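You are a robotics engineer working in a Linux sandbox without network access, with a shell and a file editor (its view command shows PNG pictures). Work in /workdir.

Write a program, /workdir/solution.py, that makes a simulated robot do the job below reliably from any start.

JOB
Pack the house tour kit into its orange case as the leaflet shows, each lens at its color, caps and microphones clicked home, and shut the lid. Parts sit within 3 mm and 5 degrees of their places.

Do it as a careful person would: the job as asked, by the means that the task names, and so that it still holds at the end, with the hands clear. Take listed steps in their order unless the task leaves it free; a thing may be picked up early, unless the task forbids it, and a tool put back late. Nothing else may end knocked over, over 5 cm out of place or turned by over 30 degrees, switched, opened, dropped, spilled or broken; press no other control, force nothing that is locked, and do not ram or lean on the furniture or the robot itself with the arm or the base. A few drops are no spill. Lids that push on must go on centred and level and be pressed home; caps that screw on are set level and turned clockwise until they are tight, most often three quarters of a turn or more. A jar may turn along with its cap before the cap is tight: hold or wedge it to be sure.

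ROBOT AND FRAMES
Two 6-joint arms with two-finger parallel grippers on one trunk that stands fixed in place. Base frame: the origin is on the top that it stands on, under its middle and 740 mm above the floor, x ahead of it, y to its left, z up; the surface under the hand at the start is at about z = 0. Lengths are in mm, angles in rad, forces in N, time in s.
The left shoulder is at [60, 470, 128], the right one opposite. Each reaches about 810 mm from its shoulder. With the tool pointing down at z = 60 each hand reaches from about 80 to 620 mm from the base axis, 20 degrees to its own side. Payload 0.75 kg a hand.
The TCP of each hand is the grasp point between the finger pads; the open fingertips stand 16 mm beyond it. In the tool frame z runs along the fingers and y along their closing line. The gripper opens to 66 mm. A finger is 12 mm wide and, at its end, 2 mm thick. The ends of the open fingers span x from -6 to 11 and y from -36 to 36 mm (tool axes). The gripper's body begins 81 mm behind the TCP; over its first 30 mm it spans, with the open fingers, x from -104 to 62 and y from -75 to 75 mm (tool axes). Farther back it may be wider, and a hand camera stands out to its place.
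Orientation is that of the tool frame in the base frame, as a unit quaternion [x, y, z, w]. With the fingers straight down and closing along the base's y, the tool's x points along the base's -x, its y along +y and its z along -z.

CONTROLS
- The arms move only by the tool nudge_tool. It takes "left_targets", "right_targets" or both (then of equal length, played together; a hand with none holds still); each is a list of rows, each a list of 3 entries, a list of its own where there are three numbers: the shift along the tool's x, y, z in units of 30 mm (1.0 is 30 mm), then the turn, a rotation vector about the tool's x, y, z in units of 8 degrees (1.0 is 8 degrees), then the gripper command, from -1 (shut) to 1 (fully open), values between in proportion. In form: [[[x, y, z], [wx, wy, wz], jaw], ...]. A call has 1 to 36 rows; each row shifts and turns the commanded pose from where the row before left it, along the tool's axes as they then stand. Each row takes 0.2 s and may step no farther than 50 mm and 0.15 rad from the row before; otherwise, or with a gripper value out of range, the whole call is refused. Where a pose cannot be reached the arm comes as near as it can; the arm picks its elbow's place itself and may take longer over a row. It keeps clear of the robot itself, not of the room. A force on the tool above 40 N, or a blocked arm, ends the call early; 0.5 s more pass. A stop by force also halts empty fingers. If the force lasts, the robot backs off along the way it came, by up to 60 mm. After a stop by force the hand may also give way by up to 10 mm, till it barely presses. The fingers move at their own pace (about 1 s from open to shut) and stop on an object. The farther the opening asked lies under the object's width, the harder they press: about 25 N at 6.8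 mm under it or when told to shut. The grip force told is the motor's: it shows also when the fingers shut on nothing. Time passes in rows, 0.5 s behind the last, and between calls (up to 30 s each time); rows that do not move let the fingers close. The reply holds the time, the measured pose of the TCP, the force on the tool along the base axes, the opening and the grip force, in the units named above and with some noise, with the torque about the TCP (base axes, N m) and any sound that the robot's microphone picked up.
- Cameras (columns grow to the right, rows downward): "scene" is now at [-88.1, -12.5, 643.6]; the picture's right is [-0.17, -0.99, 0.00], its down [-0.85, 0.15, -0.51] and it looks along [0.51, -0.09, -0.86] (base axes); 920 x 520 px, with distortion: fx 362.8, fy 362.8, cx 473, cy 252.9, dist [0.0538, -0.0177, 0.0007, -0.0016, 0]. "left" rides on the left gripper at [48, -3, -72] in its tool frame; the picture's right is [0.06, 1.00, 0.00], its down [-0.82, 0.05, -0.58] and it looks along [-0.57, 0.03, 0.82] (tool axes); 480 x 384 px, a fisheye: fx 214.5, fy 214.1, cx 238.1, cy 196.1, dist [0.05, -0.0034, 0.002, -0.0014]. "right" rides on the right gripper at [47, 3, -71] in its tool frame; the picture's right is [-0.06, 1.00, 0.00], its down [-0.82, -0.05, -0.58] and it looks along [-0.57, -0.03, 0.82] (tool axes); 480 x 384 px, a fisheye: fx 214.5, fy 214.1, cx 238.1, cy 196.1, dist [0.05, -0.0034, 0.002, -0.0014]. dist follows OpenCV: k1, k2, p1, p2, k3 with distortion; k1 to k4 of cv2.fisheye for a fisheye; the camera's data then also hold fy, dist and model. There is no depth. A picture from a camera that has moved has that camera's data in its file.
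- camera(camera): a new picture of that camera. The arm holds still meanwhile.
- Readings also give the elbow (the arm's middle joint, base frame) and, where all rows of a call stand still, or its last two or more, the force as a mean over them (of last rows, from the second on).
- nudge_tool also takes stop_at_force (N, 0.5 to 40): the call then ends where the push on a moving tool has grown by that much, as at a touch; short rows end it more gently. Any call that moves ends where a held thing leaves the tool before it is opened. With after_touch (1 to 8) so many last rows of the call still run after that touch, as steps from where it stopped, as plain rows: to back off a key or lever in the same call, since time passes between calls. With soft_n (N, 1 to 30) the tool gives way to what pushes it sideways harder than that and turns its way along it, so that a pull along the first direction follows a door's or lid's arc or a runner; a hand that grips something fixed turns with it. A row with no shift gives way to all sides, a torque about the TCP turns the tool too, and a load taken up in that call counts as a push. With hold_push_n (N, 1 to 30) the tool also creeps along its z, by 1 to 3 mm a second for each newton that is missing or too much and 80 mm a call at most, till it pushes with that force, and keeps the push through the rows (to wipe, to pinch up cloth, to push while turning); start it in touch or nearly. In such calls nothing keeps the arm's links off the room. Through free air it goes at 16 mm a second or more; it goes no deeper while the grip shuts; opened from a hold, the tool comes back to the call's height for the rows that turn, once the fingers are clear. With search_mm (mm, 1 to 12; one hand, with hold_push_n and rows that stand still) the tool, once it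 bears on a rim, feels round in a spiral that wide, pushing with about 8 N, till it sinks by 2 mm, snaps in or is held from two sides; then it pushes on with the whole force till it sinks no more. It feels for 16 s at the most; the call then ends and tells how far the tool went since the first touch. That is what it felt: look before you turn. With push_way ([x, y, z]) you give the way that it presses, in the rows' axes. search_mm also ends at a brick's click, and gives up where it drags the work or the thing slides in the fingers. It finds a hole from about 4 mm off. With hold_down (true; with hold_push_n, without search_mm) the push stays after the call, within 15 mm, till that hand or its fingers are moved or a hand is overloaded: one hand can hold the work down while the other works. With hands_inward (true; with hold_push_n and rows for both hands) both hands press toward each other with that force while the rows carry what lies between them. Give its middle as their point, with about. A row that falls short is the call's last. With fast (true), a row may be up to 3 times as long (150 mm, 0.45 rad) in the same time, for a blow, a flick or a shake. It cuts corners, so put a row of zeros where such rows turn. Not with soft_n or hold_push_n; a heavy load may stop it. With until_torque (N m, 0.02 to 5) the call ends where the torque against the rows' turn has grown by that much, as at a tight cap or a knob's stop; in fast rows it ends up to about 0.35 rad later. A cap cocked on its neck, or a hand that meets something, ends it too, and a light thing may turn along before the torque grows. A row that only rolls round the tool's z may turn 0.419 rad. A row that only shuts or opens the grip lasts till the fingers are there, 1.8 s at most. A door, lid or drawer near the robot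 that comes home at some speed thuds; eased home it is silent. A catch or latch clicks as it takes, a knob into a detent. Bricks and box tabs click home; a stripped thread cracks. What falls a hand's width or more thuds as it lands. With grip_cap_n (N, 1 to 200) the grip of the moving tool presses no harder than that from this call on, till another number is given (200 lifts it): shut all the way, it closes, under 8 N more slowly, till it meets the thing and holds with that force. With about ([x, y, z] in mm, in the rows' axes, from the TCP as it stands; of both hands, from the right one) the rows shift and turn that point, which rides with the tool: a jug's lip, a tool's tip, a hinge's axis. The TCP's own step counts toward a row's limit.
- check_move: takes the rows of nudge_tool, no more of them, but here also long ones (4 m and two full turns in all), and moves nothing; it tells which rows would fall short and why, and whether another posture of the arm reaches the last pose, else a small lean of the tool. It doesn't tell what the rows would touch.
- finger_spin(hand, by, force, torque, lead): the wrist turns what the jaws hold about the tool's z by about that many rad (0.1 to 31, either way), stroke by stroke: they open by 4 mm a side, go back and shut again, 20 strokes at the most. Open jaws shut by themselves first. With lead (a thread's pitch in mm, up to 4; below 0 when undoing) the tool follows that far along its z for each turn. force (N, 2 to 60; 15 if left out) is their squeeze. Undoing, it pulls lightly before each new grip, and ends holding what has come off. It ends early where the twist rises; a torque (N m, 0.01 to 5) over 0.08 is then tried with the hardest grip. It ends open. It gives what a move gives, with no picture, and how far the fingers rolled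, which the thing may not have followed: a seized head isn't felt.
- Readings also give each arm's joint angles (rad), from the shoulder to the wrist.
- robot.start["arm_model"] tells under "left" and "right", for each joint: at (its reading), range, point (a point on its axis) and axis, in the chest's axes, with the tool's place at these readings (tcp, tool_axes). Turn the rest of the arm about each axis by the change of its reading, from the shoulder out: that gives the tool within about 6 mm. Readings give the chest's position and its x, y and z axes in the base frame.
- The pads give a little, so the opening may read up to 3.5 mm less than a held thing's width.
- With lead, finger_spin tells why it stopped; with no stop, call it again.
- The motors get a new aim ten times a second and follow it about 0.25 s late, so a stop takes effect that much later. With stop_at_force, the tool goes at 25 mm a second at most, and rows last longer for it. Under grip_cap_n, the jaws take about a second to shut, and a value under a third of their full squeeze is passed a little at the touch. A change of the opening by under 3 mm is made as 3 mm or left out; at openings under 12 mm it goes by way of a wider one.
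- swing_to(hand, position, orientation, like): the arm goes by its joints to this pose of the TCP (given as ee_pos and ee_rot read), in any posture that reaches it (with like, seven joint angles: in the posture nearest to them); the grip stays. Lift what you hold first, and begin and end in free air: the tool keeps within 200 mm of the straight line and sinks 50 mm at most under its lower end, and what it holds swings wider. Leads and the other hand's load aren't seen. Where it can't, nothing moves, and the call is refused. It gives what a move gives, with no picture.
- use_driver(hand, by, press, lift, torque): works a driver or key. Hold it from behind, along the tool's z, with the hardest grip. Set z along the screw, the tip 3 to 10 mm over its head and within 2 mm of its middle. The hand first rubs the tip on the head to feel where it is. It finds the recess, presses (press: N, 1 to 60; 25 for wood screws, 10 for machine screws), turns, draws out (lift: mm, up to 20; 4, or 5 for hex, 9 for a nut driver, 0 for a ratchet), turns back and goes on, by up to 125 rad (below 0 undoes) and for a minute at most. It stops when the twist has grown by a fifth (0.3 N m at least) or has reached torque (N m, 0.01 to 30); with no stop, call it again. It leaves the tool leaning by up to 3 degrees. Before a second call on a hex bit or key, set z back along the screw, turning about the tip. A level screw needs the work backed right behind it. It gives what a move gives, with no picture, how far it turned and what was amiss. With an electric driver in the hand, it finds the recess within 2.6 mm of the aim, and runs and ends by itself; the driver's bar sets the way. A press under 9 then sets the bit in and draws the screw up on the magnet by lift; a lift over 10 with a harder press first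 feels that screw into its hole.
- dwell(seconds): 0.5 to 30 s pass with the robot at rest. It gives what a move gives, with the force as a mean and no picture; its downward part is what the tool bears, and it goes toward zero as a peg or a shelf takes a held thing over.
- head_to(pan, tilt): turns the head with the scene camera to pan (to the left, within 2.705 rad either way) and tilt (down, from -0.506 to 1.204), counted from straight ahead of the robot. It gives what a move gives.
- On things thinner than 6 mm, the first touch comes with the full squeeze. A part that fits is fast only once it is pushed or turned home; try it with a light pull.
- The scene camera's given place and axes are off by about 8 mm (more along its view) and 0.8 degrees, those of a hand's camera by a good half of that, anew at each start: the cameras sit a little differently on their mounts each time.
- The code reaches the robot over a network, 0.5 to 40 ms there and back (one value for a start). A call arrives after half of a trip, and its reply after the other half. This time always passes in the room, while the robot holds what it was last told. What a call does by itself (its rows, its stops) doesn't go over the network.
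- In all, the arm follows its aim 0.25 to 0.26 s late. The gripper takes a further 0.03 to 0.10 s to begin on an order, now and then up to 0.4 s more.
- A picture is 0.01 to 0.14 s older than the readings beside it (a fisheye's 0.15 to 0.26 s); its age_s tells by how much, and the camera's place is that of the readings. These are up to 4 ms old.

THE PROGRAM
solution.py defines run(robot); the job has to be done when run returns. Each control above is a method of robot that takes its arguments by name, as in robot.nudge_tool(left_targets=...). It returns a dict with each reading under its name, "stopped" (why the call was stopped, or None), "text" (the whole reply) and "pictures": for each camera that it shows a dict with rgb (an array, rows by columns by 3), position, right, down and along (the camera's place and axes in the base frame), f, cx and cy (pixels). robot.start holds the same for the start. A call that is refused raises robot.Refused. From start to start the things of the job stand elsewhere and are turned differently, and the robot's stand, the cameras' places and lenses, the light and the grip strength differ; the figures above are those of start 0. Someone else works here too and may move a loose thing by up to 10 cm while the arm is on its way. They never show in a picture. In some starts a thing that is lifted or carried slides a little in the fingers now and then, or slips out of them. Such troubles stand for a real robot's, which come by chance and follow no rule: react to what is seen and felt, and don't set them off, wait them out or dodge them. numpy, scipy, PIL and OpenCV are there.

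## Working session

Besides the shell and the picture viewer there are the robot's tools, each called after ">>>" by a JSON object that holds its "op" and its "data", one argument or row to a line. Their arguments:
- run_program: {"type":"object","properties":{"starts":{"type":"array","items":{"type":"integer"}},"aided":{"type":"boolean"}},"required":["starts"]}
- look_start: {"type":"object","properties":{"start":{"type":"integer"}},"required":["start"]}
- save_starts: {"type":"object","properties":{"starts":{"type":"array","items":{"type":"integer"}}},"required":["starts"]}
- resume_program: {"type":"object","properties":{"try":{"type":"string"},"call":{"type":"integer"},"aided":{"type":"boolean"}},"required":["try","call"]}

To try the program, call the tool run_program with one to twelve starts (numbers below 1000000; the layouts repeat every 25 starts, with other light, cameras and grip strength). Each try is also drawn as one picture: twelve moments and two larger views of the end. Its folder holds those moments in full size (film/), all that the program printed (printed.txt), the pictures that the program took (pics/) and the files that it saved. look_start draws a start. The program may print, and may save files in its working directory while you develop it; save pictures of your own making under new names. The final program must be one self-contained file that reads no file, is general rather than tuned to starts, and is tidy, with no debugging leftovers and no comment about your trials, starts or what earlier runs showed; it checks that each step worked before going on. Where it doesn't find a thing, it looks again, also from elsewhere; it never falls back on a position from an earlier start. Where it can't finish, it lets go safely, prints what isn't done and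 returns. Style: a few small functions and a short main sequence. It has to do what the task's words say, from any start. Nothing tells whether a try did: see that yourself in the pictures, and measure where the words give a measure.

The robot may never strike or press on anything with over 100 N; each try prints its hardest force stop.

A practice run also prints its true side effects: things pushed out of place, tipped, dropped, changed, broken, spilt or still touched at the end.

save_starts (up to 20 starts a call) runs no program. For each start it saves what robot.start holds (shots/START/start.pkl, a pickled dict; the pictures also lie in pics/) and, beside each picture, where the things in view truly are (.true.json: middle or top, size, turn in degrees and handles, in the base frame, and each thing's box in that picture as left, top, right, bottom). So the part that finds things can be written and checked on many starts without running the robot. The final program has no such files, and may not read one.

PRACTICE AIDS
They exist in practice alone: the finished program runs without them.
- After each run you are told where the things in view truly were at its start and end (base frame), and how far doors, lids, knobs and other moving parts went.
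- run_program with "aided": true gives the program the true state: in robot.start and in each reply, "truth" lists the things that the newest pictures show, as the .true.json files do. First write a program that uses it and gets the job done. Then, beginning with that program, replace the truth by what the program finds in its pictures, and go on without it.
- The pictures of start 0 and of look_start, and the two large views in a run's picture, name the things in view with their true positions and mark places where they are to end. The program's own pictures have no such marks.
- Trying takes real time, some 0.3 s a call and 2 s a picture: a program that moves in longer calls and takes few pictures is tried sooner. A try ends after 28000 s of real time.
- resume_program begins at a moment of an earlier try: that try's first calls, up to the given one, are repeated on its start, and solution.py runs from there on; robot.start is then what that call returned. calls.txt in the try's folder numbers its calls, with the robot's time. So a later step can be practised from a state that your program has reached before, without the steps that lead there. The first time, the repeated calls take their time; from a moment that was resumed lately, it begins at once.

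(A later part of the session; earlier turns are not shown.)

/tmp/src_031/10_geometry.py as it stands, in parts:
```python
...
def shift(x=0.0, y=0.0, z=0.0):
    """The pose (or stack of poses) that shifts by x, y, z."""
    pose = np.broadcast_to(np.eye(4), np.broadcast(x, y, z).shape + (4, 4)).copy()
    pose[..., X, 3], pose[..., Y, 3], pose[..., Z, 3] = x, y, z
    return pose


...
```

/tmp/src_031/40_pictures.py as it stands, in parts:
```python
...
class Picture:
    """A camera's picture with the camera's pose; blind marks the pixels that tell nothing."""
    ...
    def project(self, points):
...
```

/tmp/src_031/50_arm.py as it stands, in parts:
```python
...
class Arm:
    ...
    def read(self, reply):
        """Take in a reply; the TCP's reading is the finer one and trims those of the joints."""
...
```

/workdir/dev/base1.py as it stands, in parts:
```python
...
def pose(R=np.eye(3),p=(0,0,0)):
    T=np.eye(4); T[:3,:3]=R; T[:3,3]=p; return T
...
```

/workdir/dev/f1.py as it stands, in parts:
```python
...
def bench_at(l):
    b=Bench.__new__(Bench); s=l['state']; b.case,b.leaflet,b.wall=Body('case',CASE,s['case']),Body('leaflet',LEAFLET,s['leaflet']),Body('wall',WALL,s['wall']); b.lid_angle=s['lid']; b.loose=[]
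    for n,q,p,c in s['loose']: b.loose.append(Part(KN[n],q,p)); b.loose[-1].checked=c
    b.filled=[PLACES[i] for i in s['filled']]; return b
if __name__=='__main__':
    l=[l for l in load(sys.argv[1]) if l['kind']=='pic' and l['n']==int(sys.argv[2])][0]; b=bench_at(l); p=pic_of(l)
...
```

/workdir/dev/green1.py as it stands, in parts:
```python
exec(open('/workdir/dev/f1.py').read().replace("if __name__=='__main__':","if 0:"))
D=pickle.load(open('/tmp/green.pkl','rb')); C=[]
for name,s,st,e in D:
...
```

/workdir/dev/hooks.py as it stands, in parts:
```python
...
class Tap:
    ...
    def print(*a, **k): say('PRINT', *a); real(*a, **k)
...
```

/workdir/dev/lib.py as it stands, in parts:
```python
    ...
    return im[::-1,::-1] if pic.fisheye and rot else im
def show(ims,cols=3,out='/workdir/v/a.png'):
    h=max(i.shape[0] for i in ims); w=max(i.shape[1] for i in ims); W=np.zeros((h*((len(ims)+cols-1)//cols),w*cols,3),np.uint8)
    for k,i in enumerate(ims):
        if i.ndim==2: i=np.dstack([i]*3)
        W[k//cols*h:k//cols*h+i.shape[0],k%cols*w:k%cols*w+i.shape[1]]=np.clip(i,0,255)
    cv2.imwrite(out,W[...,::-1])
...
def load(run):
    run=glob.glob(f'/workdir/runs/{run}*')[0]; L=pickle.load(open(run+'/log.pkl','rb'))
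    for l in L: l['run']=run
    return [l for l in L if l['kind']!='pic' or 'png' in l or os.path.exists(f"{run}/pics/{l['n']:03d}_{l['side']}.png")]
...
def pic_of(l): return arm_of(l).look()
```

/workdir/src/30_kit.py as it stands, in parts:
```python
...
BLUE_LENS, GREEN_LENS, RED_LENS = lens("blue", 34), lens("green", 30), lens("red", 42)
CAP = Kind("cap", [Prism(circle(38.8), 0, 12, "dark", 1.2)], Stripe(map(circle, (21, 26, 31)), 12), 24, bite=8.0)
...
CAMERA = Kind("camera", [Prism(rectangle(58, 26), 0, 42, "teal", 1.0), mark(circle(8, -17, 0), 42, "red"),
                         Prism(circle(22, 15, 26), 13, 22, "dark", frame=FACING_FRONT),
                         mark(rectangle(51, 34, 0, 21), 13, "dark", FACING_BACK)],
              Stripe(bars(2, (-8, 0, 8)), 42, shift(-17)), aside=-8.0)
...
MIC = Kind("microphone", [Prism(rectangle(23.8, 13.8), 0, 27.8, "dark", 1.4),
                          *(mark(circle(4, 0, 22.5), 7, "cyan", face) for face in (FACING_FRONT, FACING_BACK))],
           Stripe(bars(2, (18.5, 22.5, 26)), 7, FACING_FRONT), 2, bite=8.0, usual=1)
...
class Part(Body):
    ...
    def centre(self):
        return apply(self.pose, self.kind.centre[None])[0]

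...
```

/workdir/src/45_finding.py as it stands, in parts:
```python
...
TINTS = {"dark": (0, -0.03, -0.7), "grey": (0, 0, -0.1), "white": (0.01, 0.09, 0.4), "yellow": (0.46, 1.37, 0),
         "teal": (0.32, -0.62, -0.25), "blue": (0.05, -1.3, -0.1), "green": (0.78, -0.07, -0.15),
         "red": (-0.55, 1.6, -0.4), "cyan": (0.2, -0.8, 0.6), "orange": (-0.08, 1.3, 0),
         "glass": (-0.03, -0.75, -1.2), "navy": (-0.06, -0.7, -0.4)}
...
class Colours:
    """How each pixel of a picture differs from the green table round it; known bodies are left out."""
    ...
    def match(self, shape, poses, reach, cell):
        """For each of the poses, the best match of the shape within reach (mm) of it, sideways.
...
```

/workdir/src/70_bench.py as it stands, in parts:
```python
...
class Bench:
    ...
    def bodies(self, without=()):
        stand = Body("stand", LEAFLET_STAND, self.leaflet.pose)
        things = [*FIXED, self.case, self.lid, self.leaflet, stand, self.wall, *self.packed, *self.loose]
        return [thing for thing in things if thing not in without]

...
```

```bash
cd /workdir; cat src/70_bench*
```

```text
# ---------------------------------------------------------------- the bench: what is where

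TABLE = grid(np.arange(-60, 631, 30), np.arange(-540, 541, 30), [12])
WALL_BEHIND_LEAFLET = 200.0
UNSEEN = shift(5000)                    # the pose of a thing that has not been found yet


class Bench:
    """The robot, and all that is known of the things round it."""

    def __init__(self, robot):
        self.robot = robot
        self.arms = [Arm(robot, "left"), Arm(robot, "right")]
        self.case, self.leaflet = Body("case", CASE, UNSEEN), Body("leaflet", LEAFLET, UNSEEN)
        self.wall = Body("wall", WALL, UNSEEN)
        self.lid_angle = LID_OPEN
        self.loose, self.filled = [], []        # the parts on the table, and the places that hold theirs
        self.fallen = []                        # the kinds of which a part may lie any way up
        self.strays = set()                     # the kinds of which a part may lie on the case
        self.scene_camera = None                # its pose, once that is corrected
        self.doubt = np.ones(len(TABLE))        # how likely a part was overlooked at each spot
        self.letdowns, self.eyes = [], []       # since the last grip: sightings that led nowhere, and viewpoints

    @property
    def lid(self):
        return Body("lid", LID, lid_pose(self.case.pose, self.lid_angle))

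    @property
    def clicks(self):
        return sum(arm.clicks for arm in self.arms)

    @property
    def empty(self):
        return [place for place in PLACES if place not in self.filled]

    @property
    def packed(self):
        return [Body(place.kind.name, place.kind.shape, self.case.pose @ seat_of(place)) for place in self.filled]

    @property
    def filled_foam(self):
        """The shape of the foam with the parts in it; their edges count for less than the foam's."""
        parts = [prism.placed(seat_of(place)) for place in self.filled for prism in place.kind.shape.prisms]
        for prism in parts:
            prism.edges[:, 3:6] *= 0.5
        return Shape(*FOAM_TOP.prisms, FOAM_BLOCK, *parts)

    def imagined(self, case_pose, lid_angle):
        """The bench as it would be with the case, or its lid, elsewhere."""
        other = copy.copy(self)
        other.case, other.lid_angle = Body("case", CASE, case_pose), lid_angle
        return other

    def bodies(self, without=()):
        stand = Body("stand", LEAFLET_STAND, self.leaflet.pose)
        things = [*FIXED, self.case, self.lid, self.leaflet, stand, self.wall, *self.packed, *self.loose]
        return [thing for thing in things if thing not in without]

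    def obstacles(self, arm, without=()):
        other = Body("other arm", PARKED_ARM, shift(60, 470 * arm.sign))
        return Obstacles([*self.bodies(without), other])

    def park(self, arm):
        if effort(arm.joints, PARKED) > 90:
            arm.follow(find_way(arm, PARKED, self.obstacles(arm), 35))

    def travel(self, arm, goal, margin=25):
        """Take a hand to a posture, with the other arm out of the way."""
        if np.isnan(goal).any():
            raise Setback(f"the {arm.side} arm cannot reach")
        self.park(self.arms[arm is self.arms[0]])
        arm.follow(find_way(arm, goal, self.obstacles(arm), margin))

    def overview(self):
        """A picture of the whole table, with both arms out of the way."""
        for arm in self.arms:
            self.park(arm)
        return Picture(self.robot.camera(camera="scene")["pictures"]["scene"], self.scene_camera)

    def viewpoints(self, arm, point, distances, leans, margin, cost):
        """Costs and postures, cheapest first, in which the hand's camera has a free view of a point."""
        tools = shift(*point) @ leaning_hands(leans)[:, None] @ shift(-25, 0, -np.array(distances, float))
        tools = tools.reshape(-1, 4, 4)
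        joints = arm.joints_for(tools)
        costs = cost(tools, joints)
        obstacles = self.obstacles(arm)
        screens = [*FIXED, self.lid, self.leaflet] + [self.case] * int(point[Z] < FOAM - 5)
        for i in np.argsort(costs)[:np.isfinite(costs).sum()]:
            eye = origin(tools[i] @ arm.mount)
            if (not any(body.hides(np.array([point]), eye, 9)[0] for body in screens)
                    and obstacles.arm_gaps(arm, joints[[i]], OPEN).min() >= margin):
                yield costs[i], joints[i]

    def merit(self, part):
        """The quality of a sighting, less something for each time that one like it led nowhere."""
        return part.quality - 0.15 * sum(other.kind is part.kind and length(other.centre - part.centre) < 25
                                         for other in self.letdowns)

    def note_fall(self, kind, spot):
        self.fallen.append(kind)
        if length((spot - origin(self.case.pose))[:2]) < 260:
            self.strays.add(kind)
        self.doubt = np.maximum(self.doubt, np.exp(-(length((TABLE - spot)[:, :2]) / 170) ** 2))

    def distrust_surplus(self):
        """Where more parts of a kind are known than are left to be packed, any of them may be something else."""
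        known, wanted = (collections.Counter(each.kind for each in some) for some in (self.loose, self.empty))
        for part in self.loose:
            if known[part.kind] > wanted[part.kind]:
                part.checked, part.quality = False, min(part.quality, 0.7)

    def take_stock(self, picture, sought=None, doubted=None):
        """Bring the loose parts up to date with a picture; gives which spots of the table it shows.

        Vague sightings, and the doubted one, yield to what matches better.
        """
        fixtures = self.bodies(self.loose)
        colours, around = Colours(picture, fixtures), grid((-3, 0, 3), (-3, 0, 3), [0])[None]
        self.loose = [part for part in self.loose if colours.bare(part.centre + around)[0].mean() < 0.7]
        for part in self.loose:
            if not part.checked and part is not doubted and length(part.centre - picture.eye) < 320:
                quality, pose = colours.refine(part.shape, part.pose, 20, 1.5, 0)
                part.pose = pose if quality > 0.8 else part.pose
        rivals = [part for part in self.loose if part.vague or part is doubted]
        self.loose = [part for part in self.loose if part not in rivals]
        missing, solid = collections.Counter(place.kind for place in self.empty), Obstacles(fixtures)
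        rivals += [part for part in find_parts(picture, self.bodies(), list(missing), [sought, *self.fallen])
                   if solid.distances(part.centre[None]).min() > part.kind.size.min() / 2 - 4]
        missing.subtract(part.kind for part in self.loose)
        known = len(self.loose)  #DBG
        rivals.sort(key=lambda part: 0.1 * (missing[part.kind] <= 0) - self.merit(part) - 0.002 * part.kind.size.max())
        for part in rivals:
            if (missing[part.kind] > 0 or not part.vague) and not any(map(part.overlaps, self.loose)):
                self.loose.append(part)
                missing[part.kind] -= 1
        say('stock', known, [(p.name, round(float(p.quality), 2), true_err(p)) for p in self.loose[known:]])  #DBG
        return colours.sample(TABLE[None])[1][0] > 0.5


# ---------------------------------------------------------------- getting to know the bench

def see_leaflet(bench, picture):
    bench.leaflet.pose = find_leaflet(picture, [*FIXED, bench.case, bench.lid])
    bench.wall.pose = shift(bench.leaflet.pose[X, 3] + WALL_BEHIND_LEAFLET) @ turn(Z, -90 * DEG)
    say('leaflet', origin(bench.leaflet.pose))  #DBG


def see_fixtures(bench):
    """Park the arms, and find the case, the leaflet and the wall; gives the picture that shows them."""
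    for arm in bench.arms:
        if (bend := 0.7 - arm.joints[2]) > 0.1:        # rows cannot lead an arm that is nearly straight
            arm.swing(arm.readings + (0, -0.2 - 0.6 * bend, bend, 0, -0.4 * bend, 0))
        arm.follow([arm.joints - (0, 0.35, 0, 0, 0, 0), PARKED], rest=0)
        arm.swing(arm.aim)
    for pan, tilt in ((0.0, 1.05), (0.15, 0.95), (-0.15, 0.95)):
        bench.robot.head_to(pan=pan, tilt=tilt)
        picture = bench.overview()
        quality, bench.case.pose = find_case(picture)
        say('case', quality, origin(bench.case.pose))  #DBG
        if quality > 0.5:
            see_leaflet(bench, picture)
            return picture
    raise Setback("the open case is nowhere to be seen")


def foam_view(bench, arm, visited, sure):
    """A posture with a view of the foam, unlike those visited; a cautious one unless the arm is sure."""
    def cost(tools, joints):
        if not visited:
            return lean_of(tools) * 300 + effort(arm.joints, joints) / 5
        novelty = np.min([length((joints - old) * (6, 4, 4, 2, 2, 1)) for old in visited], 0)
        return effort(arm.joints, joints) / 400 - novelty

    for x in np.roll((0, -50, 50), -len(visited)):
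        spot = origin(bench.case.pose @ shift(x, -10, FOAM))
        for _, joints in bench.viewpoints(arm, spot, (90, 140, 190) if sure else (170, 210), (0, 15, 30, 45),
                                          30 if sure else 45, cost):
            return joints
    raise Setback(f"the {arm.side} hand has no view of the case")


def calibrate(bench):
    """Look at the foam from several sides with each hand, and calibrate the arms by it."""
    sightings = []
    for arm in bench.arms:
        visited, good = [], 0
        while good < 6 and len(visited) < 10:
            visited.append(foam_view(bench, arm, visited, good > 1))
            bench.travel(arm, visited[-1], 30 if good > 1 else 45)
            picture = arm.look()
            if not good:
                arm.mount = fit_mount([FingerView(picture, arm.opening)], arm.mount)
                picture = arm.look()
            pose, share = see_foam(picture, bench.case.pose, [bench.lid])
            if share > 0.7:
                good += 1
                sightings.append((arm, arm.readings, inverse(picture.pose) @ pose,
                                  FingerView(picture, arm.opening).match(arm.mount, 3)))
                worst = adjust(bench.arms, bench.case, sightings)
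                say(arm.side, round(share, 2), round(worst, 1), np.round(arm.offsets / DEG, 2))  #DBG
                if worst > 15:
                    raise Setback("the views of the case disagree")
        if good < 4:
            raise Setback(f"the {arm.side} hand's camera does not show the case")


def get_ready(bench):
    """Find everything on the table, and calibrate the arms and the scene camera."""
    picture = see_fixtures(bench)
    seen = bench.case.pose
    calibrate(bench)
    seen, _ = fit_edges(picture, FOAM_TOP, bench.case.pose, picture.pose, (8, 8, 10, 0.014, 0.014, 0.014),
                        [bench.lid], seen, (3, 2, 2))
    bench.scene_camera = picture.pose = bench.case.pose @ inverse(seen) @ picture.pose
    see_leaflet(bench, picture)
    bench.doubt = 1 - 0.9 * bench.take_stock(picture)


def survey(bench, sought=None):
    """Look over the whole table again, for things that have moved."""
    picture = bench.overview()
    quality, pose = find_case(picture)
    say('survey', quality, untwist(inverse(bench.case.pose) @ pose) * (1, 1, 1, 57, 57, 57))  #DBG
    if quality > 0.82 and corner_shift(CASE, pose, bench.case.pose) > 18:
        bench.case.pose = pose
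    bench.lid_angle = find_lid(picture, bench.case.pose, bench.lid_angle)
    say('lid angle', bench.lid_angle / DEG)  #DBG
    bench.distrust_surplus()
    bench.doubt = np.maximum(bench.doubt, 0.3) * (1 - 0.67 * bench.take_stock(picture, sought))


def go_to_view(bench, spot, normals=((0, 0, 1),)):
    """Take a hand to a close view of a spot, from a fresh side and onto a face with one of these normals.

    Gives its arm; None if there is no view.
    """
    choices = []
    for arm in bench.arms:
        def cost(tools, joints):
            eyes = origin(tools @ arm.mount)
            aslant = np.maximum(0.45 - (unit(eyes - spot) @ np.transpose(normals)).max(1), 0)
            return (effort(arm.joints, joints) / 4 + 150 * lean_of(tools) + 2 * length(origin(tools) - spot)
                    + 1500 * aslant + 20 * np.maximum(85 - tools[:, Z, 3], 0)
                    + sum(300 * (length(eyes - eye) < 80) for eye in bench.eyes))

        views = bench.viewpoints(arm, spot, (85, 125, 180, 250), (0, 20, 40, 60), 22, cost)
        choices += [(*view, arm) for view in itertools.islice(views, 1)]
    if choices:
        _, joints, arm = min(choices, key=lambda choice: choice[0])
        bench.eyes.append(origin(arm_frames(arm.sign, joints)[2] @ arm.mount))
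        arm.grip(OPEN)
        bench.travel(arm, joints)
        return arm


def inspect(bench, sighting, sought):
    """Look at a part that was sighted: at what it really is, where it lies and which way it faces."""
    spot, facing = sighting.centre, np.eye(3)[Z] if sighting.kind.round else sighting.pose[:3, Y]
    before, arm = copy.copy(sighting), go_to_view(bench, spot, (facing, -facing))
    if arm:
        picture = arm.look()
        sighting.quality, sighting.pose = locate(picture, sighting, bench.bodies([sighting]))
        bench.take_stock(picture, sought, sighting)
        for part in [part for part in bench.loose if not part.checked and length(part.centre - spot) < 35]:
            if part is not sighting:
                part.quality, part.pose = locate(picture, part, bench.bodies([part]))
            part.checked = part.kind.round or abs(part.pose[:3, Y] @ facing) > 0.7
            say('inspected', part.name, round(part.quality, 2), true_err(part))  #DBG
            if part.quality < 0.55:
                bench.loose.remove(part)
            elif not part.kind.lies_as_usual(part.pose):
                bench.fallen.append(part.kind)
    else:
        say('no view of', sighting.name, spot)  #DBG
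        sighting.checked = True
    if not arm or not any(part.kind is before.kind and length(part.centre - spot) < 35 for part in bench.loose):
        bench.letdowns.append(before)


def see_which_way_up(bench, part):
    """Tell a part's top from its foot by its stripe, if that can be seen as the part lies."""
    kind, bench.eyes = part.kind, []
    flips = shift(*kind.middle) @ turn(Y, np.array([0, 180]) * DEG) @ shift(*-kind.middle)
    normals = rotate(part.pose @ flips[:, None] @ kind.spins[:2], kind.stripe.normal).reshape(-1, 3)
    if normals[:, Z].max() > -0.5 and (arm := go_to_view(bench, part.centre, normals)):
        picture = arm.look()
        quality, pose = locate(picture, part, bench.bodies([part]))
        say('way up', quality, [round(float(stripe_evidence(picture, kind, p)), 2) for p in pose @ flips], pose[:3, Z], true_err(part))  #DBG
        if quality > 0.55:
            part.pose = max(pose @ flips, key=lambda pose: stripe_evidence(picture, kind, pose))


def least_known(bench):
    """The spot of the table where a part is most likely to have been overlooked, and whether that is likely."""
    doubt = bench.doubt * (Obstacles(bench.bodies()).distances(TABLE).min(0) > 10)
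    doubt = (length(TABLE[:, None] - TABLE) < 70) @ doubt * (doubt > 0)
    return TABLE[doubt.argmax()], doubt.max() > 2.5


def search(bench, spot, sought):
    bench.doubt[length(TABLE - spot) < 35] = 0
    say('search', spot)  #DBG
    if arm := go_to_view(bench, spot):
        bench.doubt[bench.take_stock(arm.look(), sought) & (length(TABLE - spot) < 150)] = 0


def find(bench, kind):
    """A loose part of a kind, seen from close by; looks again, and from elsewhere, until one is found."""
    surveyed = False
    for _ in range(14):
        part = max((part for part in bench.loose if part.kind is kind), default=None,
                   key=lambda part: bench.merit(part) + 0.2 * part.checked)
        spot, likely = least_known(bench)
        unchecked = [part for part in bench.loose if not part.checked]
        if part and (bench.merit(part) > 0.55 or (surveyed and not likely)):
            if part.checked:
                return part
            inspect(bench, part, kind)
        elif not surveyed:
            survey(bench, kind)
            surveyed = True
        elif unchecked and not likely:
            inspect(bench, min(unchecked, key=lambda part: part.quality), kind)
        else:
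            search(bench, spot, kind)
    raise Setback(f"no {kind.name} is to be found")
```

```bash
cd /workdir; cat > dev/green2.py <<'EOF'
exec(open('/workdir/dev/f1.py').read().replace("if __name__=='__main__':","if 0:"))
D=pickle.load(open('/tmp/green.pkl','rb')); tiles=[]
for name,s,st,e in D:
    b=bench_at(e); gs=[q for q in b.loose if q.kind is GREEN_LENS]
    if not gs: continue
    g=gs[0]; b0=bench_at(dict(state=st))
    rgb=cv2.imdecode(s['png'],1)
    pic=Picture(dict(s['shot'],rgb=rgb),st['scene']); cs=Colours(pic,b0.bodies(b0.loose),5)
    q=cs.match(GREEN_LENS.shape,g.pose[None],9,1.5)[0].quality
    u,v=pic.project(g.centre[None])[0].astype(int)
    crop=cv2.copyMakeBorder(rgb,30,30,30,30,0)[v+6:v+54,u+6:u+54]
    crop=cv2.resize(crop,None,fx=4,fy=4,interpolation=cv2.INTER_NEAREST)
    ex=cv2.copyMakeBorder(cs.excess*cs.open[...,None],30,30,30,30,0)[v+6:v+54,u+6:u+54]
    ex=cv2.resize(np.uint8((ex*400+128).clip(0,255)),None,fx=4,fy=4,interpolation=cv2.INTER_NEAREST)
    t=np.ascontiguousarray(np.hstack([crop,ex]))
    cv2.putText(t,f'{name} {q:.2f}',(2,14),0,0.5,(255,255,255),1)
    tiles.append((q,t))
tiles=[t for q,t in sorted(tiles,key=lambda x:x[0])]
while len(tiles)%4: tiles.append(tiles[0]*0)
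im=np.vstack([np.hstack(tiles[i:i+4]) for i in range(0,len(tiles),4)])
cv2.imwrite('/workdir/v/a.png',im[...,::-1])
EOF
OMP_NUM_THREADS=1 timeout 500 python3 dev/green2.py
```

```text
(no output)
```

View /workdir/v/a.png

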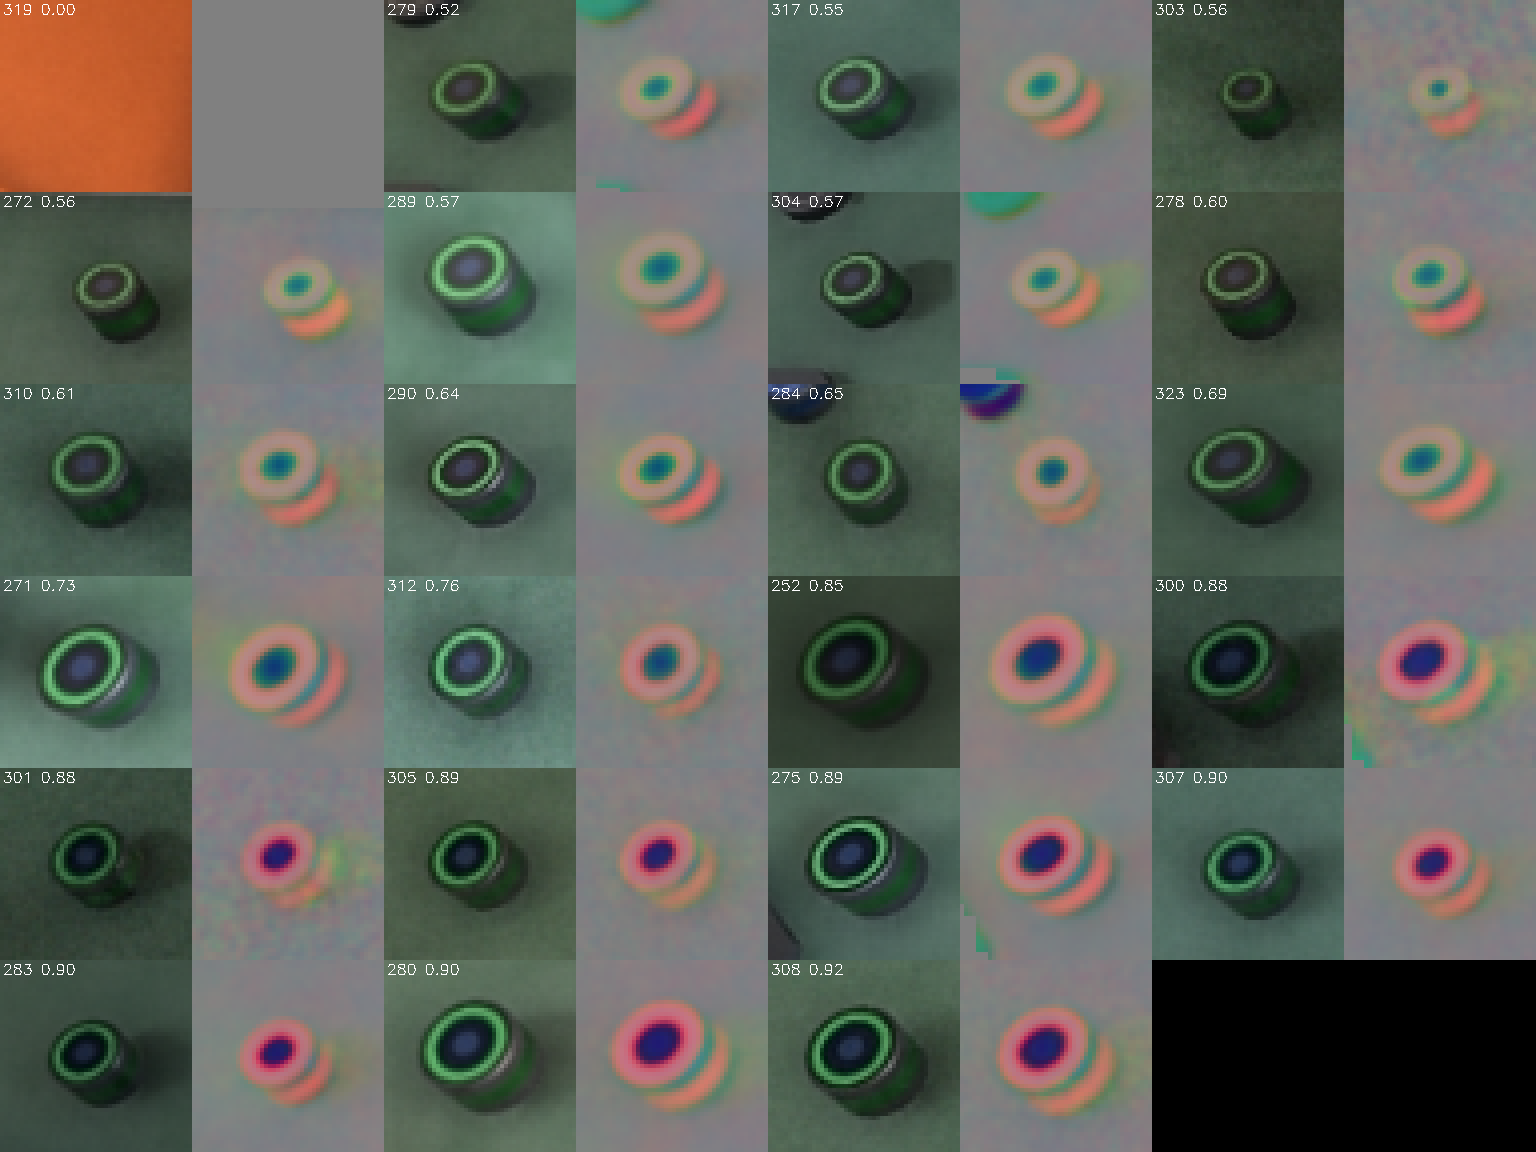

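```bash
cd /workdir; cat > dev/green3.py <<'EOF'
exec(open('/workdir/dev/f1.py').read().replace("if __name__=='__main__':","if 0:"))
D=pickle.load(open('/tmp/green.pkl','rb')); C=[]
for name,s,st,e in D:
    b=bench_at(e); gs=[q for q in b.loose if q.kind is GREEN_LENS]
    if not gs or name=='319': continue
    g=gs[0]; b0=bench_at(dict(state=st))
    cs=Colours(Picture(dict(s['shot'],rgb=cv2.imdecode(s['png'],1)),st['scene']),b0.bodies(b0.loose),5); ch=Colours(pic_of(e),b.bodies([g]))
    C.append((name,cs,ch,g.pose,[q for q in b0.loose if q.kind in (CAP,MIC,BLUE_LENS,CAMERA)],[q for q in b0.loose if q.kind in (BLUE_LENS,RED_LENS)]))
def test(glass,navy,green):
    TINTS['glass']=glass; TINTS['navy']=navy; TINTS['green']=green
    qs=np.array([c[1].match(GREEN_LENS.shape,c[3][None],9,1.5)[0].quality for c in C]); qh=np.array([c[2].match(GREEN_LENS.shape,c[3][None],4,1.0)[0].quality for c in C])
    qo=np.array([max([c[1].match(GREEN_LENS.shape,shift(*q.centre[:2])[None],12,1.5)[0].quality for q in c[4]] or [0]) for c in C])
    qb=[np.array([c[1].match(k.shape,q.pose[None],9,1.5)[0].quality for c in C for q in c[5] if q.kind is k]) for k in (BLUE_LENS,RED_LENS)]
    print(glass,navy,green,'scene',np.percentile(qs,[0,25,50,75]).round(2),'hand',np.percentile(qh,[0,10,50]).round(2),'others',np.percentile(qo,[50,100]).round(2),'b/r',[np.percentile(q,[0,50]).round(2) for q in qb],flush=True)
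g=(0.78,-0.07,-0.15)
test((-0.03,-0.75,-1.2),(-0.06,-0.7,-0.4),g)
for green in (g,(0.68,-0.03,-0.2)):
  for glass in ((-0.03,-0.4,-1.0),(-0.05,-0.2,-0.8),(-0.05,-0.3,-0.6),(-0.05,0,-0.7)):
    for navy in ((-0.06,-0.7,-0.4),(-0.08,-0.5,-0.2)): test(glass,navy,green)
EOF
OMP_NUM_THREADS=1 timeout 500 python3 dev/green3.py
```

```text
(-0.03, -0.75, -1.2) (-0.06, -0.7, -0.4) (0.78, -0.07, -0.15) scene [0.52 0.58 0.71 0.89] hand [0.01 0.72 0.93] others [0.37 0.46] b/r [array([0.85, 0.91]), array([0.88, 0.92])]
(-0.03, -0.4, -1.0) (-0.06, -0.7, -0.4) (0.78, -0.07, -0.15) scene [0.59 0.65 0.77 0.9 ] hand [0.01 0.79 0.92] others [0.33 0.41] b/r [array([0.87, 0.93]), array([0.9 , 0.94])]
(-0.03, -0.4, -1.0) (-0.08, -0.5, -0.2) (0.78, -0.07, -0.15) scene [0.62 0.67 0.79 0.9 ] hand [0.01 0.8  0.92] others [0.31 0.4 ] b/r [array([0.87, 0.93]), array([0.91, 0.94])]
(-0.05, -0.2, -0.8) (-0.06, -0.7, -0.4) (0.78, -0.07, -0.15) scene [0.66 0.71 0.82 0.88] hand [0.01 0.83 0.86] others [0.29 0.37] b/r [array([0.89, 0.94]), array([0.92, 0.95])]
(-0.05, -0.2, -0.8) (-0.08, -0.5, -0.2) (0.78, -0.07, -0.15) scene [0.68 0.74 0.84 0.87] hand [0.01 0.82 0.85] others [0.29 0.35] b/r [array([0.89, 0.94]), array([0.92, 0.95])]
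(-0.05, -0.3, -0.6) (-0.06, -0.7, -0.4) (0.78, -0.07, -0.15) scene [0.61 0.68 0.79 0.87] hand [0.01 0.82 0.88] others [0.32 0.4 ] b/r [array([0.88, 0.94]), array([0.91, 0.94])]
(-0.05, -0.3, -0.6) (-0.08, -0.5, -0.2) (0.78, -0.07, -0.15) scene [0.64 0.7  0.8  0.86] hand [0.01 0.83 0.87] others [0.32 0.38] b/r [array([0.89, 0.94]), array([0.91, 0.94])]
(-0.05, 0, -0.7) (-0.06, -0.7, -0.4) (0.78, -0.07, -0.15) scene [0.74 0.78 0.81 0.84] hand [0.01 0.72 0.75] others [0.23 0.3 ] b/r [array([0.9 , 0.95]), array([0.93, 0.96])]
(-0.05, 0, -0.7) (-0.08, -0.5, -0.2) (0.78, -0.07, -0.15) scene [0.76 0.79 0.8  0.83] hand [0.01 0.71 0.75] others [0.23 0.28] b/r [array([0.91, 0.95]), array([0.94, 0.96])]
(-0.03, -0.4, -1.0) (-0.06, -0.7, -0.4) (0.68, -0.03, -0.2) scene [0.58 0.65 0.77 0.88] hand [0.01 0.77 0.9 ] others [0.32 0.41] b/r [array([0.87, 0.93]), array([0.9 , 0.94])]
(-0.03, -0.4, -1.0) (-0.08, -0.5, -0.2) (0.68, -0.03, -0.2) scene [0.61 0.67 0.79 0.89] hand [0.01 0.78 0.9 ] others [0.31 0.39] b/r [array([0.87, 0.93]), array([0.91, 0.94])]
(-0.05, -0.2, -0.8) (-0.06, -0.7, -0.4) (0.68, -0.03, -0.2) scene [0.65 0.72 0.82 0.87] hand [0.01 0.81 0.85] others [0.28 0.36] b/r [array([0.89, 0.94]), array([0.92, 0.95])]
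(-0.05, -0.2, -0.8) (-0.08, -0.5, -0.2) (0.68, -0.03, -0.2) scene [0.68 0.75 0.82 0.86] hand [0.01 0.8  0.84] others [0.27 0.35] b/r [array([0.89, 0.94]), array([0.92, 0.95])]
(-0.05, -0.3, -0.6) (-0.06, -0.7, -0.4) (0.68, -0.03, -0.2) scene [0.6  0.67 0.78 0.85] hand [0.01 0.8  0.86] others [0.31 0.39] b/r [array([0.88, 0.94]), array([0.91, 0.94])]
(-0.05, -0.3, -0.6) (-0.08, -0.5, -0.2) (0.68, -0.03, -0.2) scene [0.63 0.69 0.79 0.84] hand [0.01 0.81 0.86] others [0.3  0.39] b/r [array([0.89, 0.94]), array([0.91, 0.94])]
(-0.05, 0, -0.7) (-0.06, -0.7, -0.4) (0.68, -0.03, -0.2) scene [0.74 0.79 0.8  0.82] hand [0.01 0.69 0.73] others [0.24 0.32] b/r [array([0.9 , 0.95]), array([0.93, 0.96])]
(-0.05, 0, -0.7) (-0.08, -0.5, -0.2) (0.68, -0.03, -0.2) scene [0.73 0.79 0.81 0.84] hand [0.01 0.68 0.72] others [0.23 0.33] b/r [array([0.91, 0.95]), array([0.94, 0.96])]
```

```bash
cd /workdir; ls dev shots | head -120; cat dev/f1.py; grep -n "Colours(\|locate(" src/* | grep -v "^src/45"
```

```text
dev:
addlay.py
aims.pkl
all.py
ba0.pkl
base0.py
base1.py
c1.py
c2.py
c3.py
c4.py
cam0.py
closeups.py
colours.py
d1.py
d2.py
d3.py
d4.py
d5.py
d6.py
d7.py
d8.py
depths.py
dettest.py
ed.py
f1.py
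f2.pkl
f2.py
f3.py
f4.py
finger.pkl
finger_ba.py
fixedshow.py
foam_ba.py
fp.py
g1.py
g2.py
g3.py
green.py
green0.py
green1.py
green2.py
green3.py
h1.py
h10.py
h2.py
h3.py
h4.py
h5.py
h6.pkl
h6.py
h7.py
h8.pkl
h8.py
h9.py
holderr.py
holdset.pkl
holdset.py
hooks.py
j1.py
j2.py
j3.py
k1.py
kin_fit.py
lastlook.py
layouts.pkl
leaflets.pkl
lf_found.pkl
lib.py
lid283.py
lidang.py
lidend.py
lidend2.py
lidsee.py
lidshow.py
log.sh
maps.py
mont.py
o1.py
p1.py
p2.py
parts.pkl
parttest.py
pics.py
plandiag.py
plantest.py
plantest2.py
r247.py
r248.py
r272.py
r285.py
rep.py
replay.py
s1.py
s2.py
scenetest.py
seg.sh
shapefit.py
slips.py
smoke.py
st.py
st2.py
stray.py
stray2.py
t1.py
t10.py
t2.py
t3.py
t4.py
t5.py
t6.py
t7.py
t8.py
t9.py
tabs.py
tabs0.py
tmpl.py
topview.py
tr.py
undef.py
exec(open('/workdir/dev/all.py').read())
KN={k.name:k for k in KINDS}
def bench_at(l):
    b=Bench.__new__(Bench); s=l['state']; b.case,b.leaflet,b.wall=Body('case',CASE,s['case']),Body('leaflet',LEAFLET,s['leaflet']),Body('wall',WALL,s['wall']); b.lid_angle=s['lid']; b.loose=[]
    for n,q,p,c in s['loose']: b.loose.append(Part(KN[n],q,p)); b.loose[-1].checked=c
    b.filled=[PLACES[i] for i in s['filled']]; return b
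if __name__=='__main__':
    l=[l for l in load(sys.argv[1]) if l['kind']=='pic' and l['n']==int(sys.argv[2])][0]; b=bench_at(l); p=pic_of(l)
    T=[t for t in l['truth'] if t['name']=='video light'][0]; tp=part_pose(T)
    part=min(b.loose,key=lambda q:length(q.centre-T['centre'])); print(part.name,part.quality,part.centre,T); b.loose.remove(part)
    c=Colours(p,b.bodies(),5).within_table()
    for k in (LIGHT,TRIPOD): print(k.name,[round(float(m.quality),2) for m in c.match(k.shape,poses_at(k,k.rests[0],np.array(T['centre'])),30,2.5)[:3]])
    print(c.refine(LIGHT.shape,tp,9,1.5).quality, c.blobs())
    show([overlay(p,[visible_outline(p,LIGHT.shape,tp,[])[0]],s=1.5),overlay(p,[],s=1.5)*0+cv2.resize(np.dstack([length(c.excess)*600*c.open]*3),None,fx=1.5,fy=1.5)[::-1,::-1]],2)
src/70_bench.py:118:        colours, around = Colours(picture, fixtures), grid((-3, 0, 3), (-3, 0, 3), [0])[None]
src/70_bench.py:262:        sighting.quality, sighting.pose = locate(picture, sighting, bench.bodies([sighting]))
src/70_bench.py:266:                part.quality, part.pose = locate(picture, part, bench.bodies([part]))
src/70_bench.py:287:        quality, pose = locate(picture, part, bench.bodies([part]))
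src/80_handling.py:9:    quality, pose = locate(arm.look(), part, bench.bodies([part]))
```

```bash
cd /workdir; cat src/80_handling* src/82_strays*
```

```text
# ---------------------------------------------------------------- handling the parts

# Where a part is offered to its place, try by try: in mm along the pads and across them.
OFFERS = [(0, 0), (0, 0), (1.2, 0), (-1.2, 0), (0, 1.2), (0, -1.2), (2.4, 0), (-2.4, 0)]


def examine(bench, arm, part):
    """Fix the pose of a loose part by a picture from just above it."""
    quality, pose = locate(arm.look(), part, bench.bodies([part]))
    moved, part.checked = corner_shift(part.shape, pose, part.pose), False
    if quality > 0.52:
        part.pose = pose
    say('examine', round(quality, 2), round(moved, 1), true_err(part))  #DBG
    if part.pose is not pose or moved > 12:
        raise Setback(f"the {part.name} is not where it was seen")


def check_hold(arm):
    if arm.opening < arm.held_width - 4:
        raise Setback(f"the {arm.held.name} has slipped out")


def see_case(bench, arm):
    """Correct the case's pose by a picture of a hand's camera; gives the picture."""
    picture, known, foam = arm.look(), bench.case.pose, bench.filled_foam
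    blockers = [bench.lid] + ([Body("held", arm.held.shape, arm.tool @ arm.hold)] if arm.held else [])
    pivot, best = shift(*origin(arm.tool)[:2], FOAM), Match(0, known)
    for reach, step, turning, enough in ((0, 1, 0, 1), (9, 1.5, 2, 0.8), (36, 2.5, 12, 0.65), (36, 3, 32, 0)):
        steps = np.arange(-reach, reach + 0.1, step)
        twists = grid(steps, steps, [0], [0], [0], np.arange(-turning, turning + 1, 2) * DEG)
        guess = search_edges(picture, foam, known, pivot, twists, blockers)
        pose, share = fit_edges(picture, foam, level(known), pivot, (30, 30, 3, 0.005, 0.005, 0.2), blockers, guess,
                                (4, 3, 2, 2))
        say('  case', reach, round(share, 2), origin(pose) - origin(known))  #DBG
        best = best_of([best, Match(share, pose)])
        if best.quality > enough:
            break
    if best.quality < 0.5:
        raise Setback("the case is not where it was seen")
    bench.case.pose = best.pose
    return picture


def take(bench, move, fix_pose=examine):
    """Pick a part up with the planned grip."""
    arm, part = move.arm, move.part
    arm.grip(move.opening)
    bench.travel(arm, arm.joints_for(shift(z=move.hover) @ part.pose @ move.grip))
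    fix_pose(bench, arm, part)
    goal = part.pose @ move.grip
    above = min(apply(part.pose, part.shape.corners)[:, Z].max() + 7 - (goal @ AT_PINCH)[Z, 3], move.hover - 15)
    arm.home_in(shift(z=above) @ goal, PINCH, 1.2)
    arm.sink(goal[Z, 3], 7, 4.5)
    off = untwist(inverse(arm.tool @ AT_PINCH) @ goal @ AT_PINCH)
    width = arm.grip(0) if length(off[:3]) < 5 else 0
    say('grip', move.width, width, off * (1, 1, 1, 57, 57, 57))  #DBG
    if not move.width - 5 < width < move.widest:
        let_go(arm, move.opening, move.hover)
        raise Setback(f"the grip missed the {part.name}")
    bench.loose.remove(part)
    arm.held, arm.held_width = part, min(width, move.width)
    arm.hold = AT_PINCH @ twist(off * (1, 0, 1, 0, 1, 0)) @ inverse(move.grip @ AT_PINCH)
    arm.rise(move.hover)
    check_hold(arm)


def let_go(arm, opening, height=HOVER):
    """Open the fingers and lift the hand."""
    arm.held = None
    arm.grip(opening)
    arm.rise(height)


def put_down(bench, arm, target):
    """Set the part in the hand on the table."""
    part, goal = arm.held, target @ inverse(arm.hold)
    bench.travel(arm, arm.joints_for(shift(z=HOVER) @ goal))
    arm.home_in(shift(z=9) @ goal, origin(arm.hold), 3.0)
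    arm.sink(goal[Z, 3] - 8, 4, 2.0)
    check_hold(arm)
    say('put down', (arm.tool @ arm.hold)[:3, 3] - origin(target))  #DBG
    part.pose = target
    bench.loose.append(part)
    let_go(arm, arm.opening + SPREAD + 3)


def set_aside(bench, arm):
    """Put the part in the hand down wherever the hand can."""
    part = arm.held
    stops, unsteadiness = table_stops(bench, part, 2)
    if part.kind.round:
        stops, unsteadiness = (stops[:, None] @ part.kind.spins).reshape(-1, 4, 4), np.repeat(unsteadiness, 24)
    costs = unsteadiness + tool_costs(bench, arm, stops @ inverse(arm.hold), arm.opening + SPREAD, (4, HOVER))
    if np.isinf(costs.min()):
        raise Setback(f"there is nowhere to put the {part.name}")
    put_down(bench, arm, stops[costs.argmin()])


def insert(bench, arm, place, seat):
    """Put the part in the hand into its place, feeling for the rim; tells whether it is surely home."""
    def over_rim(height, along=0.0, across=0.0):
        tool = bench.case.pose @ shift(z=place.depth + height) @ seat @ inverse(arm.hold)
        return shift(*along * np.cross(tool[:3, Y], (0, 0, 1)) + across * tool[:3, Y]) @ tool

    bench.travel(arm, arm.joints_for(over_rim(30)), 20)
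    see_case(bench, arm)
    for misses, offer in enumerate(OFFERS):
        if tool_costs(bench, arm, over_rim(0)[None], arm.opening, (0, 18))[0] == np.inf:
            break
        arm.slide(over_rim(17, *offer))
        check_hold(arm)
        see_case(bench, arm)
        arm.home_in(over_rim(5, *offer), origin(arm.hold), 0.5)
        say('OFFER', offer, rel(bench.case.pose, arm.tool @ arm.hold, seat) - (0, 0, place.depth, 0, 0, 0), true_rel(arm, seat))  #DBG
        clicks, bottom = arm.clicks, over_rim(-place.depth)[Z, 3]
        arm.sink(bottom - 4, 6)
        if arm.clicks > clicks or arm.tool[Z, 3] - bottom < place.depth / 2 - 0.5:
            say('IN', rel(bench.case.pose, arm.tool @ arm.hold, seat) - (0, 0, place.depth, 0, 0, 0), true_rel(arm, seat))  #DBG
            if arm.clicks == clicks and (place.clicks or arm.tool[Z, 3] - bottom > 1.5):
                arm.sink(bottom - 8, 18 if place.clicks else 9)
            left = arm.tool[Z, 3] - bottom
            say('BOTTOM', round(left, 1), arm.clicks > clicks, true_rel(arm, seat))  #DBG
            check_hold(arm)
            let_go(arm, arm.held_width + SPREAD)
            return arm.clicks > clicks if place.clicks else left < 3 and not misses
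        say('MISSED', rel(bench.case.pose, arm.tool @ arm.hold, seat) - (0, 0, place.depth, 0, 0, 0), true_rel(arm, seat))  #DBG
        tipped = arm.tool[Z, 3] < over_rim(-7)[Z, 3]        # half in: it has turned in the fingers
        arm.rise(over_rim(17)[Z, 3] - arm.tool[Z, 3])
        if tipped:
            break
    raise Setback(f"the {place.kind.name} does not go in")


def press(bench, spot, force, start):
    """Press on a spot of the case's frame with the shut fingertips, from so high above it.

    Gives how far above it they were stopped.
    """
    tools = shift(*origin(bench.case.pose @ spot)) @ leaning_hands((0, 10, 20, 30, 40, 50)) @ inverse(AT_PINCH)
    costs = np.array([tool_costs(bench, arm, tools, 0, (8, HOVER)) for arm in bench.arms])
    if np.isinf(costs.min()):
        raise Setback("no hand can get at the spot to be pressed")
    which, best = np.unravel_index(costs.argmin(), costs.shape)
    arm, goal = bench.arms[which], inverse(bench.case.pose) @ tools[best]
    bench.travel(arm, arm.joints_for(shift(z=HOVER) @ bench.case.pose @ goal), 20)
    if bench.lid_angle:
        see_case(bench, arm)
    arm.grip(0)
    goal = bench.case.pose @ goal
    arm.home_in(shift(z=start) @ goal, PINCH, 1.2)
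    arm.sink(goal[Z, 3] - 10, force, 3.5)
    left = arm.tool[Z, 3] - goal[Z, 3]
    say('PRESSED', left, bench.clicks)  #DBG
    arm.rise(HOVER)
    return left


def press_home(bench, place):
    """Press a part down into its place; tells whether it is home. One that clicks may have done so before."""
    clicks = bench.clicks
    for force in (25, 30) if place.clicks else (8, 14):
        left = press(bench, seat_of(place, place.kind.size[Z]), force, place.depth / 2 + 7)
        if bench.clicks > clicks if place.clicks else abs(left) < 5:
            return True
    return abs(left) < 3.5


def sits_in(bench, arm, place):
    """How well a picture of a hand's camera bears out a part in a place."""
    picture, seat = arm.look(), bench.case.pose @ seat_of(place)
    pose, share = fit_edges(picture, place.kind.shape, seat, seat, (1, 1, 2, 0.01, 0.01, 0.01),
                            [bench.case, bench.lid, *bench.packed], reaches=(4, 3, 2))
    say('SITS', round(share, 2), origin(inverse(seat) @ pose), true_rel(arm, seat_of(place), Part(place.kind, 1, seat)))  #DBG
    return share
# ---------------------------------------------------------------- parts that have fallen onto the case

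# The search narrows in stages: edge points used, poses kept, and how far they may shift, rise and turn.
STAGES = ((40, 200, (30, 3, 0)), (80, 100, (4, 3, 0.15)), (80, 40, (3, 3, 0.2)), (80, 20, (2, 3, 0.1)),
          (80, 10, (1, 2, 0.05)), (80, 1, (1, 1, 0.03)))
SCATTER = np.vstack([np.zeros(6), np.random.default_rng(0).uniform(-1, 1, (600, 6))])
TILTS = twist(np.c_[np.zeros((100, 3)), Rotation.from_quat(np.random.default_rng(0).normal(size=(100, 4))).as_rotvec()])


def directions(normals):
    """The directions of edges in a picture, in steps of 15 degrees."""
    return np.rint(np.arctan2(normals[:, Y], normals[:, X]) / (15 * DEG)).astype(int) % 12


class NewEdges:
    """The edges in a picture that the known bodies do not account for, for each of the directions."""

    def __init__(self, picture, known):
        self.picture = picture
        soft = cv2.GaussianBlur(np.log(picture.rgb + 20), (0, 0), 1.0)
        soft_x, soft_y = cv2.Sobel(soft, -1, 1, 0), cv2.Sobel(soft, -1, 0, 1)
        across = np.array([np.sqrt(length(soft_x * np.cos(angle) + soft_y * np.sin(angle)).clip(0, 1))
                           for angle in np.arange(12, dtype=np.float32) * 15 * DEG])
        expected = np.zeros_like(across)
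        for body in known:
            others = [other for other in known if other is not body]
            pixels, normals = picture.across(*visible_outline(picture, body.shape, body.pose, others))
            for pixel, normal, direction in zip(pixels, normals, directions(normals)):
                ends = np.int32(np.rint(pixel + np.outer((-2, 2), (normal[Y], -normal[X]))))
                for near in (-1, 0, 1):
                    cv2.line(expected[(direction + near) % 12], *ends.tolist(), 1, 4)
        evidence = (across - np.roll(across, 6, 0) - 0.1) * (1 - expected) * (1 - picture.blind)
        self.evidence = np.array([cv2.GaussianBlur(each, (0, 0), 0.8) for each in evidence])

    def outline(self, shape, pose):
        return shape.outline(origin(inverse(pose) @ self.picture.pose))

    def support(self, shape, pose, moves, count):
        """How well the edges bear out a shape at a pose after each of some small moves, by about count points."""
        points, along = self.outline(shape, pose)
        every = 1 + len(points) // count
        points, along = apply(pose, points[::every]), rotate(pose, along[::every])
        moved, layer = apply(moves, points), directions(self.picture.across(points, along)[1])
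        column, row = np.moveaxis(np.rint(self.picture.project(moved)).astype(int), -1, 0)
        height, width = self.picture.blind.shape
        evidence = self.evidence[layer, row.clip(0, height - 1), column.clip(0, width - 1)]
        return (evidence * (moved[..., Z] > FOAM - 3)).sum(-1) * every


class Relief:
    """How high the case, with some of its places filled, stands at each mm of its frame."""

    def __init__(self, filled):
        self.middle, self.heights = np.array([250, 200]), np.zeros((400, 500))
        self.heights[self.under(FOAM_BLOCK.corners)] = FOAM
        for place in PLACES:
            for solid in reversed(place.kind.shape.solids):
                corners = apply(seat_of(place), solid.corners)
                spot = self.under(corners)
                if place in filled:
                    self.heights[spot] = corners[:, Z].max()
                elif place.kind is not CAP:
                    self.heights[spot] = np.minimum(self.heights[spot], corners[:, Z].min())

    def under(self, corners):
        outline = cv2.convexHull(np.int32(np.rint(corners[:, :2] + self.middle)))
        return cv2.fillConvexPoly(np.zeros(self.heights.shape, np.uint8), outline, 1) > 0

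    def drops(self, kind, poses):
        """How far a part would drop from each of the poses before it rests on the relief."""
        block = kind.shape.prisms[0]
        edges = block.edges[::1 + len(block.edges) // 60, :3] - kind.middle
        core = apply(poses, kind.middle + edges * (kind.size - 4) / (kind.size - 2 * block.edges[0, 12]))
        column, row = np.moveaxis(np.rint(core[..., :2] + self.middle).clip(0, 2 * self.middle - 1).astype(int), -1, 0)
        return (core[..., Z] - self.heights[row, column]).min(-1) - 2


def narrow_down(views, relief, kind, poses, freedom):
    """The resting pose of a part that the views' new edges bear out best, starting from many and twisting them."""
    for count, kept, spread in STAGES:
        twists, matches = twist(SCATTER * freedom * np.repeat(spread, (2, 1, 3))), []
        for pose in poses:
            pivot = shift(*apply(pose, kind.centre[None])[0])
            moves = pivot @ twists @ inverse(pivot)
            if kept > 1:
                moves[:, Z, 3] += twists[:, Z, 3] - relief.drops(kind, moves @ pose)
            support = sum(view.support(kind.shape, pose, moves, count) for view in views)
            matches.append(Match(support.max(), moves[support.argmax()] @ pose))
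        poses = [match.pose for match in sorted(matches, key=lambda match: -match.quality)[:kept]]
    return best_of(matches)


def match_stray(views, relief, place):
    """The best match, in the case's frame, of a place's part that lies flat on the case or else anyhow."""
    kind, spots = place.kind, shift(*grid(np.arange(-110, 111, 55), (-55, 0, 55), [FOAM]).T)[:, None]
    flat = (spots @ np.vstack([poses_at(kind, rest, (0, 0)) for rest in kind.rests])).reshape(-1, 4, 4)
    tilted = (spots @ shift(z=kind.size.min() / 2) @ TILTS @ shift(*-kind.middle)).reshape(-1, 4, 4)
    support, pose = narrow_down(views, relief, kind, [*flat, *tilted, seat_of(place)], 1)
    support, pose = best_of([Match(0.78 * support, pose), narrow_down(views, relief, kind, flat, (1, 1, 0, 0, 0, 1))])
    return Match(4 * support / sum(len(view.outline(kind.shape, pose)[0]) for view in views), pose)


def case_view(bench, spot):
    """The new edges in a close view of a spot; both in the case's frame."""
    arm = go_to_view(bench, origin(bench.case.pose @ shift(*spot)))
    if not arm:
        raise Setback("no hand has a view of the case")
    view = NewEdges(see_case(bench, arm), [Body("foam", bench.filled_foam, bench.case.pose), bench.lid, *bench.loose])
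    view.picture.pose = inverse(bench.case.pose) @ view.picture.pose
    return view


def find_on_case(bench, place):
    """What looks most like a place's part on the case, once a view aimed at it agrees."""
    views, spot = [case_view(bench, (-70, 0, FOAM + 20))], (70, 0, FOAM + 20)
    for _ in range(3):
        views.append(case_view(bench, spot))
        quality, pose = match_stray(views, Relief(bench.filled), place)
        aimed_at, spot = spot, np.maximum(apply(pose, place.kind.centre[None])[0], (-np.inf, -np.inf, FOAM))
        say('stray', quality, spot, pose[Z, :3], true_err(Part(place.kind, 0, bench.case.pose @ pose)))  #DBG
        if len(views) > 2 and length(spot - aimed_at) < 12:
            break
    return Part(place.kind, min(quality, 0.9), bench.case.pose @ pose, origin(bench.case.pose @ views[-1].picture.pose))


def is_missing(bench, kind):
    """Whether a close look finds fewer parts of a kind on the table than are still to be packed."""
    for part in [part for part in bench.loose if part.kind is kind and not part.checked]:
        if part in bench.loose:
            inspect(bench, part, kind)
    found = sum(part.kind is kind and part.checked for part in bench.loose)
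    return found < sum(place.kind is kind for place in bench.empty)


def go_by_case(bench, arm, part):
    """Fix the pose of a part that lies on the case by a picture of the case."""
    on_case = inverse(bench.case.pose) @ part.pose
    see_case(bench, arm)
    part.pose = bench.case.pose @ on_case


def clear_case(bench, place):
    """After a fall near the case: if the place's part lies on it, take it back to the table."""
    if not is_missing(bench, place.kind):
        bench.strays.remove(place.kind)
    elif bench.merit(part := find_on_case(bench, place)) > 0.28:
        bench.letdowns.append(copy.copy(part))
        move = fetching_move(bench, part, FOAM)
        say('CLEAR', part.name, move.arm.side, move.opening, round(lean_of(part.pose @ move.grip) / DEG), true_err(part))  #DBG
        bench.loose.append(part)
        try:
            take(bench, move, go_by_case)
        finally:
            bench.loose = [other for other in bench.loose if other is not part]
        move.arm.rise(25)
        put_down(bench, move.arm, move.target)
        bench.strays.remove(place.kind)
```

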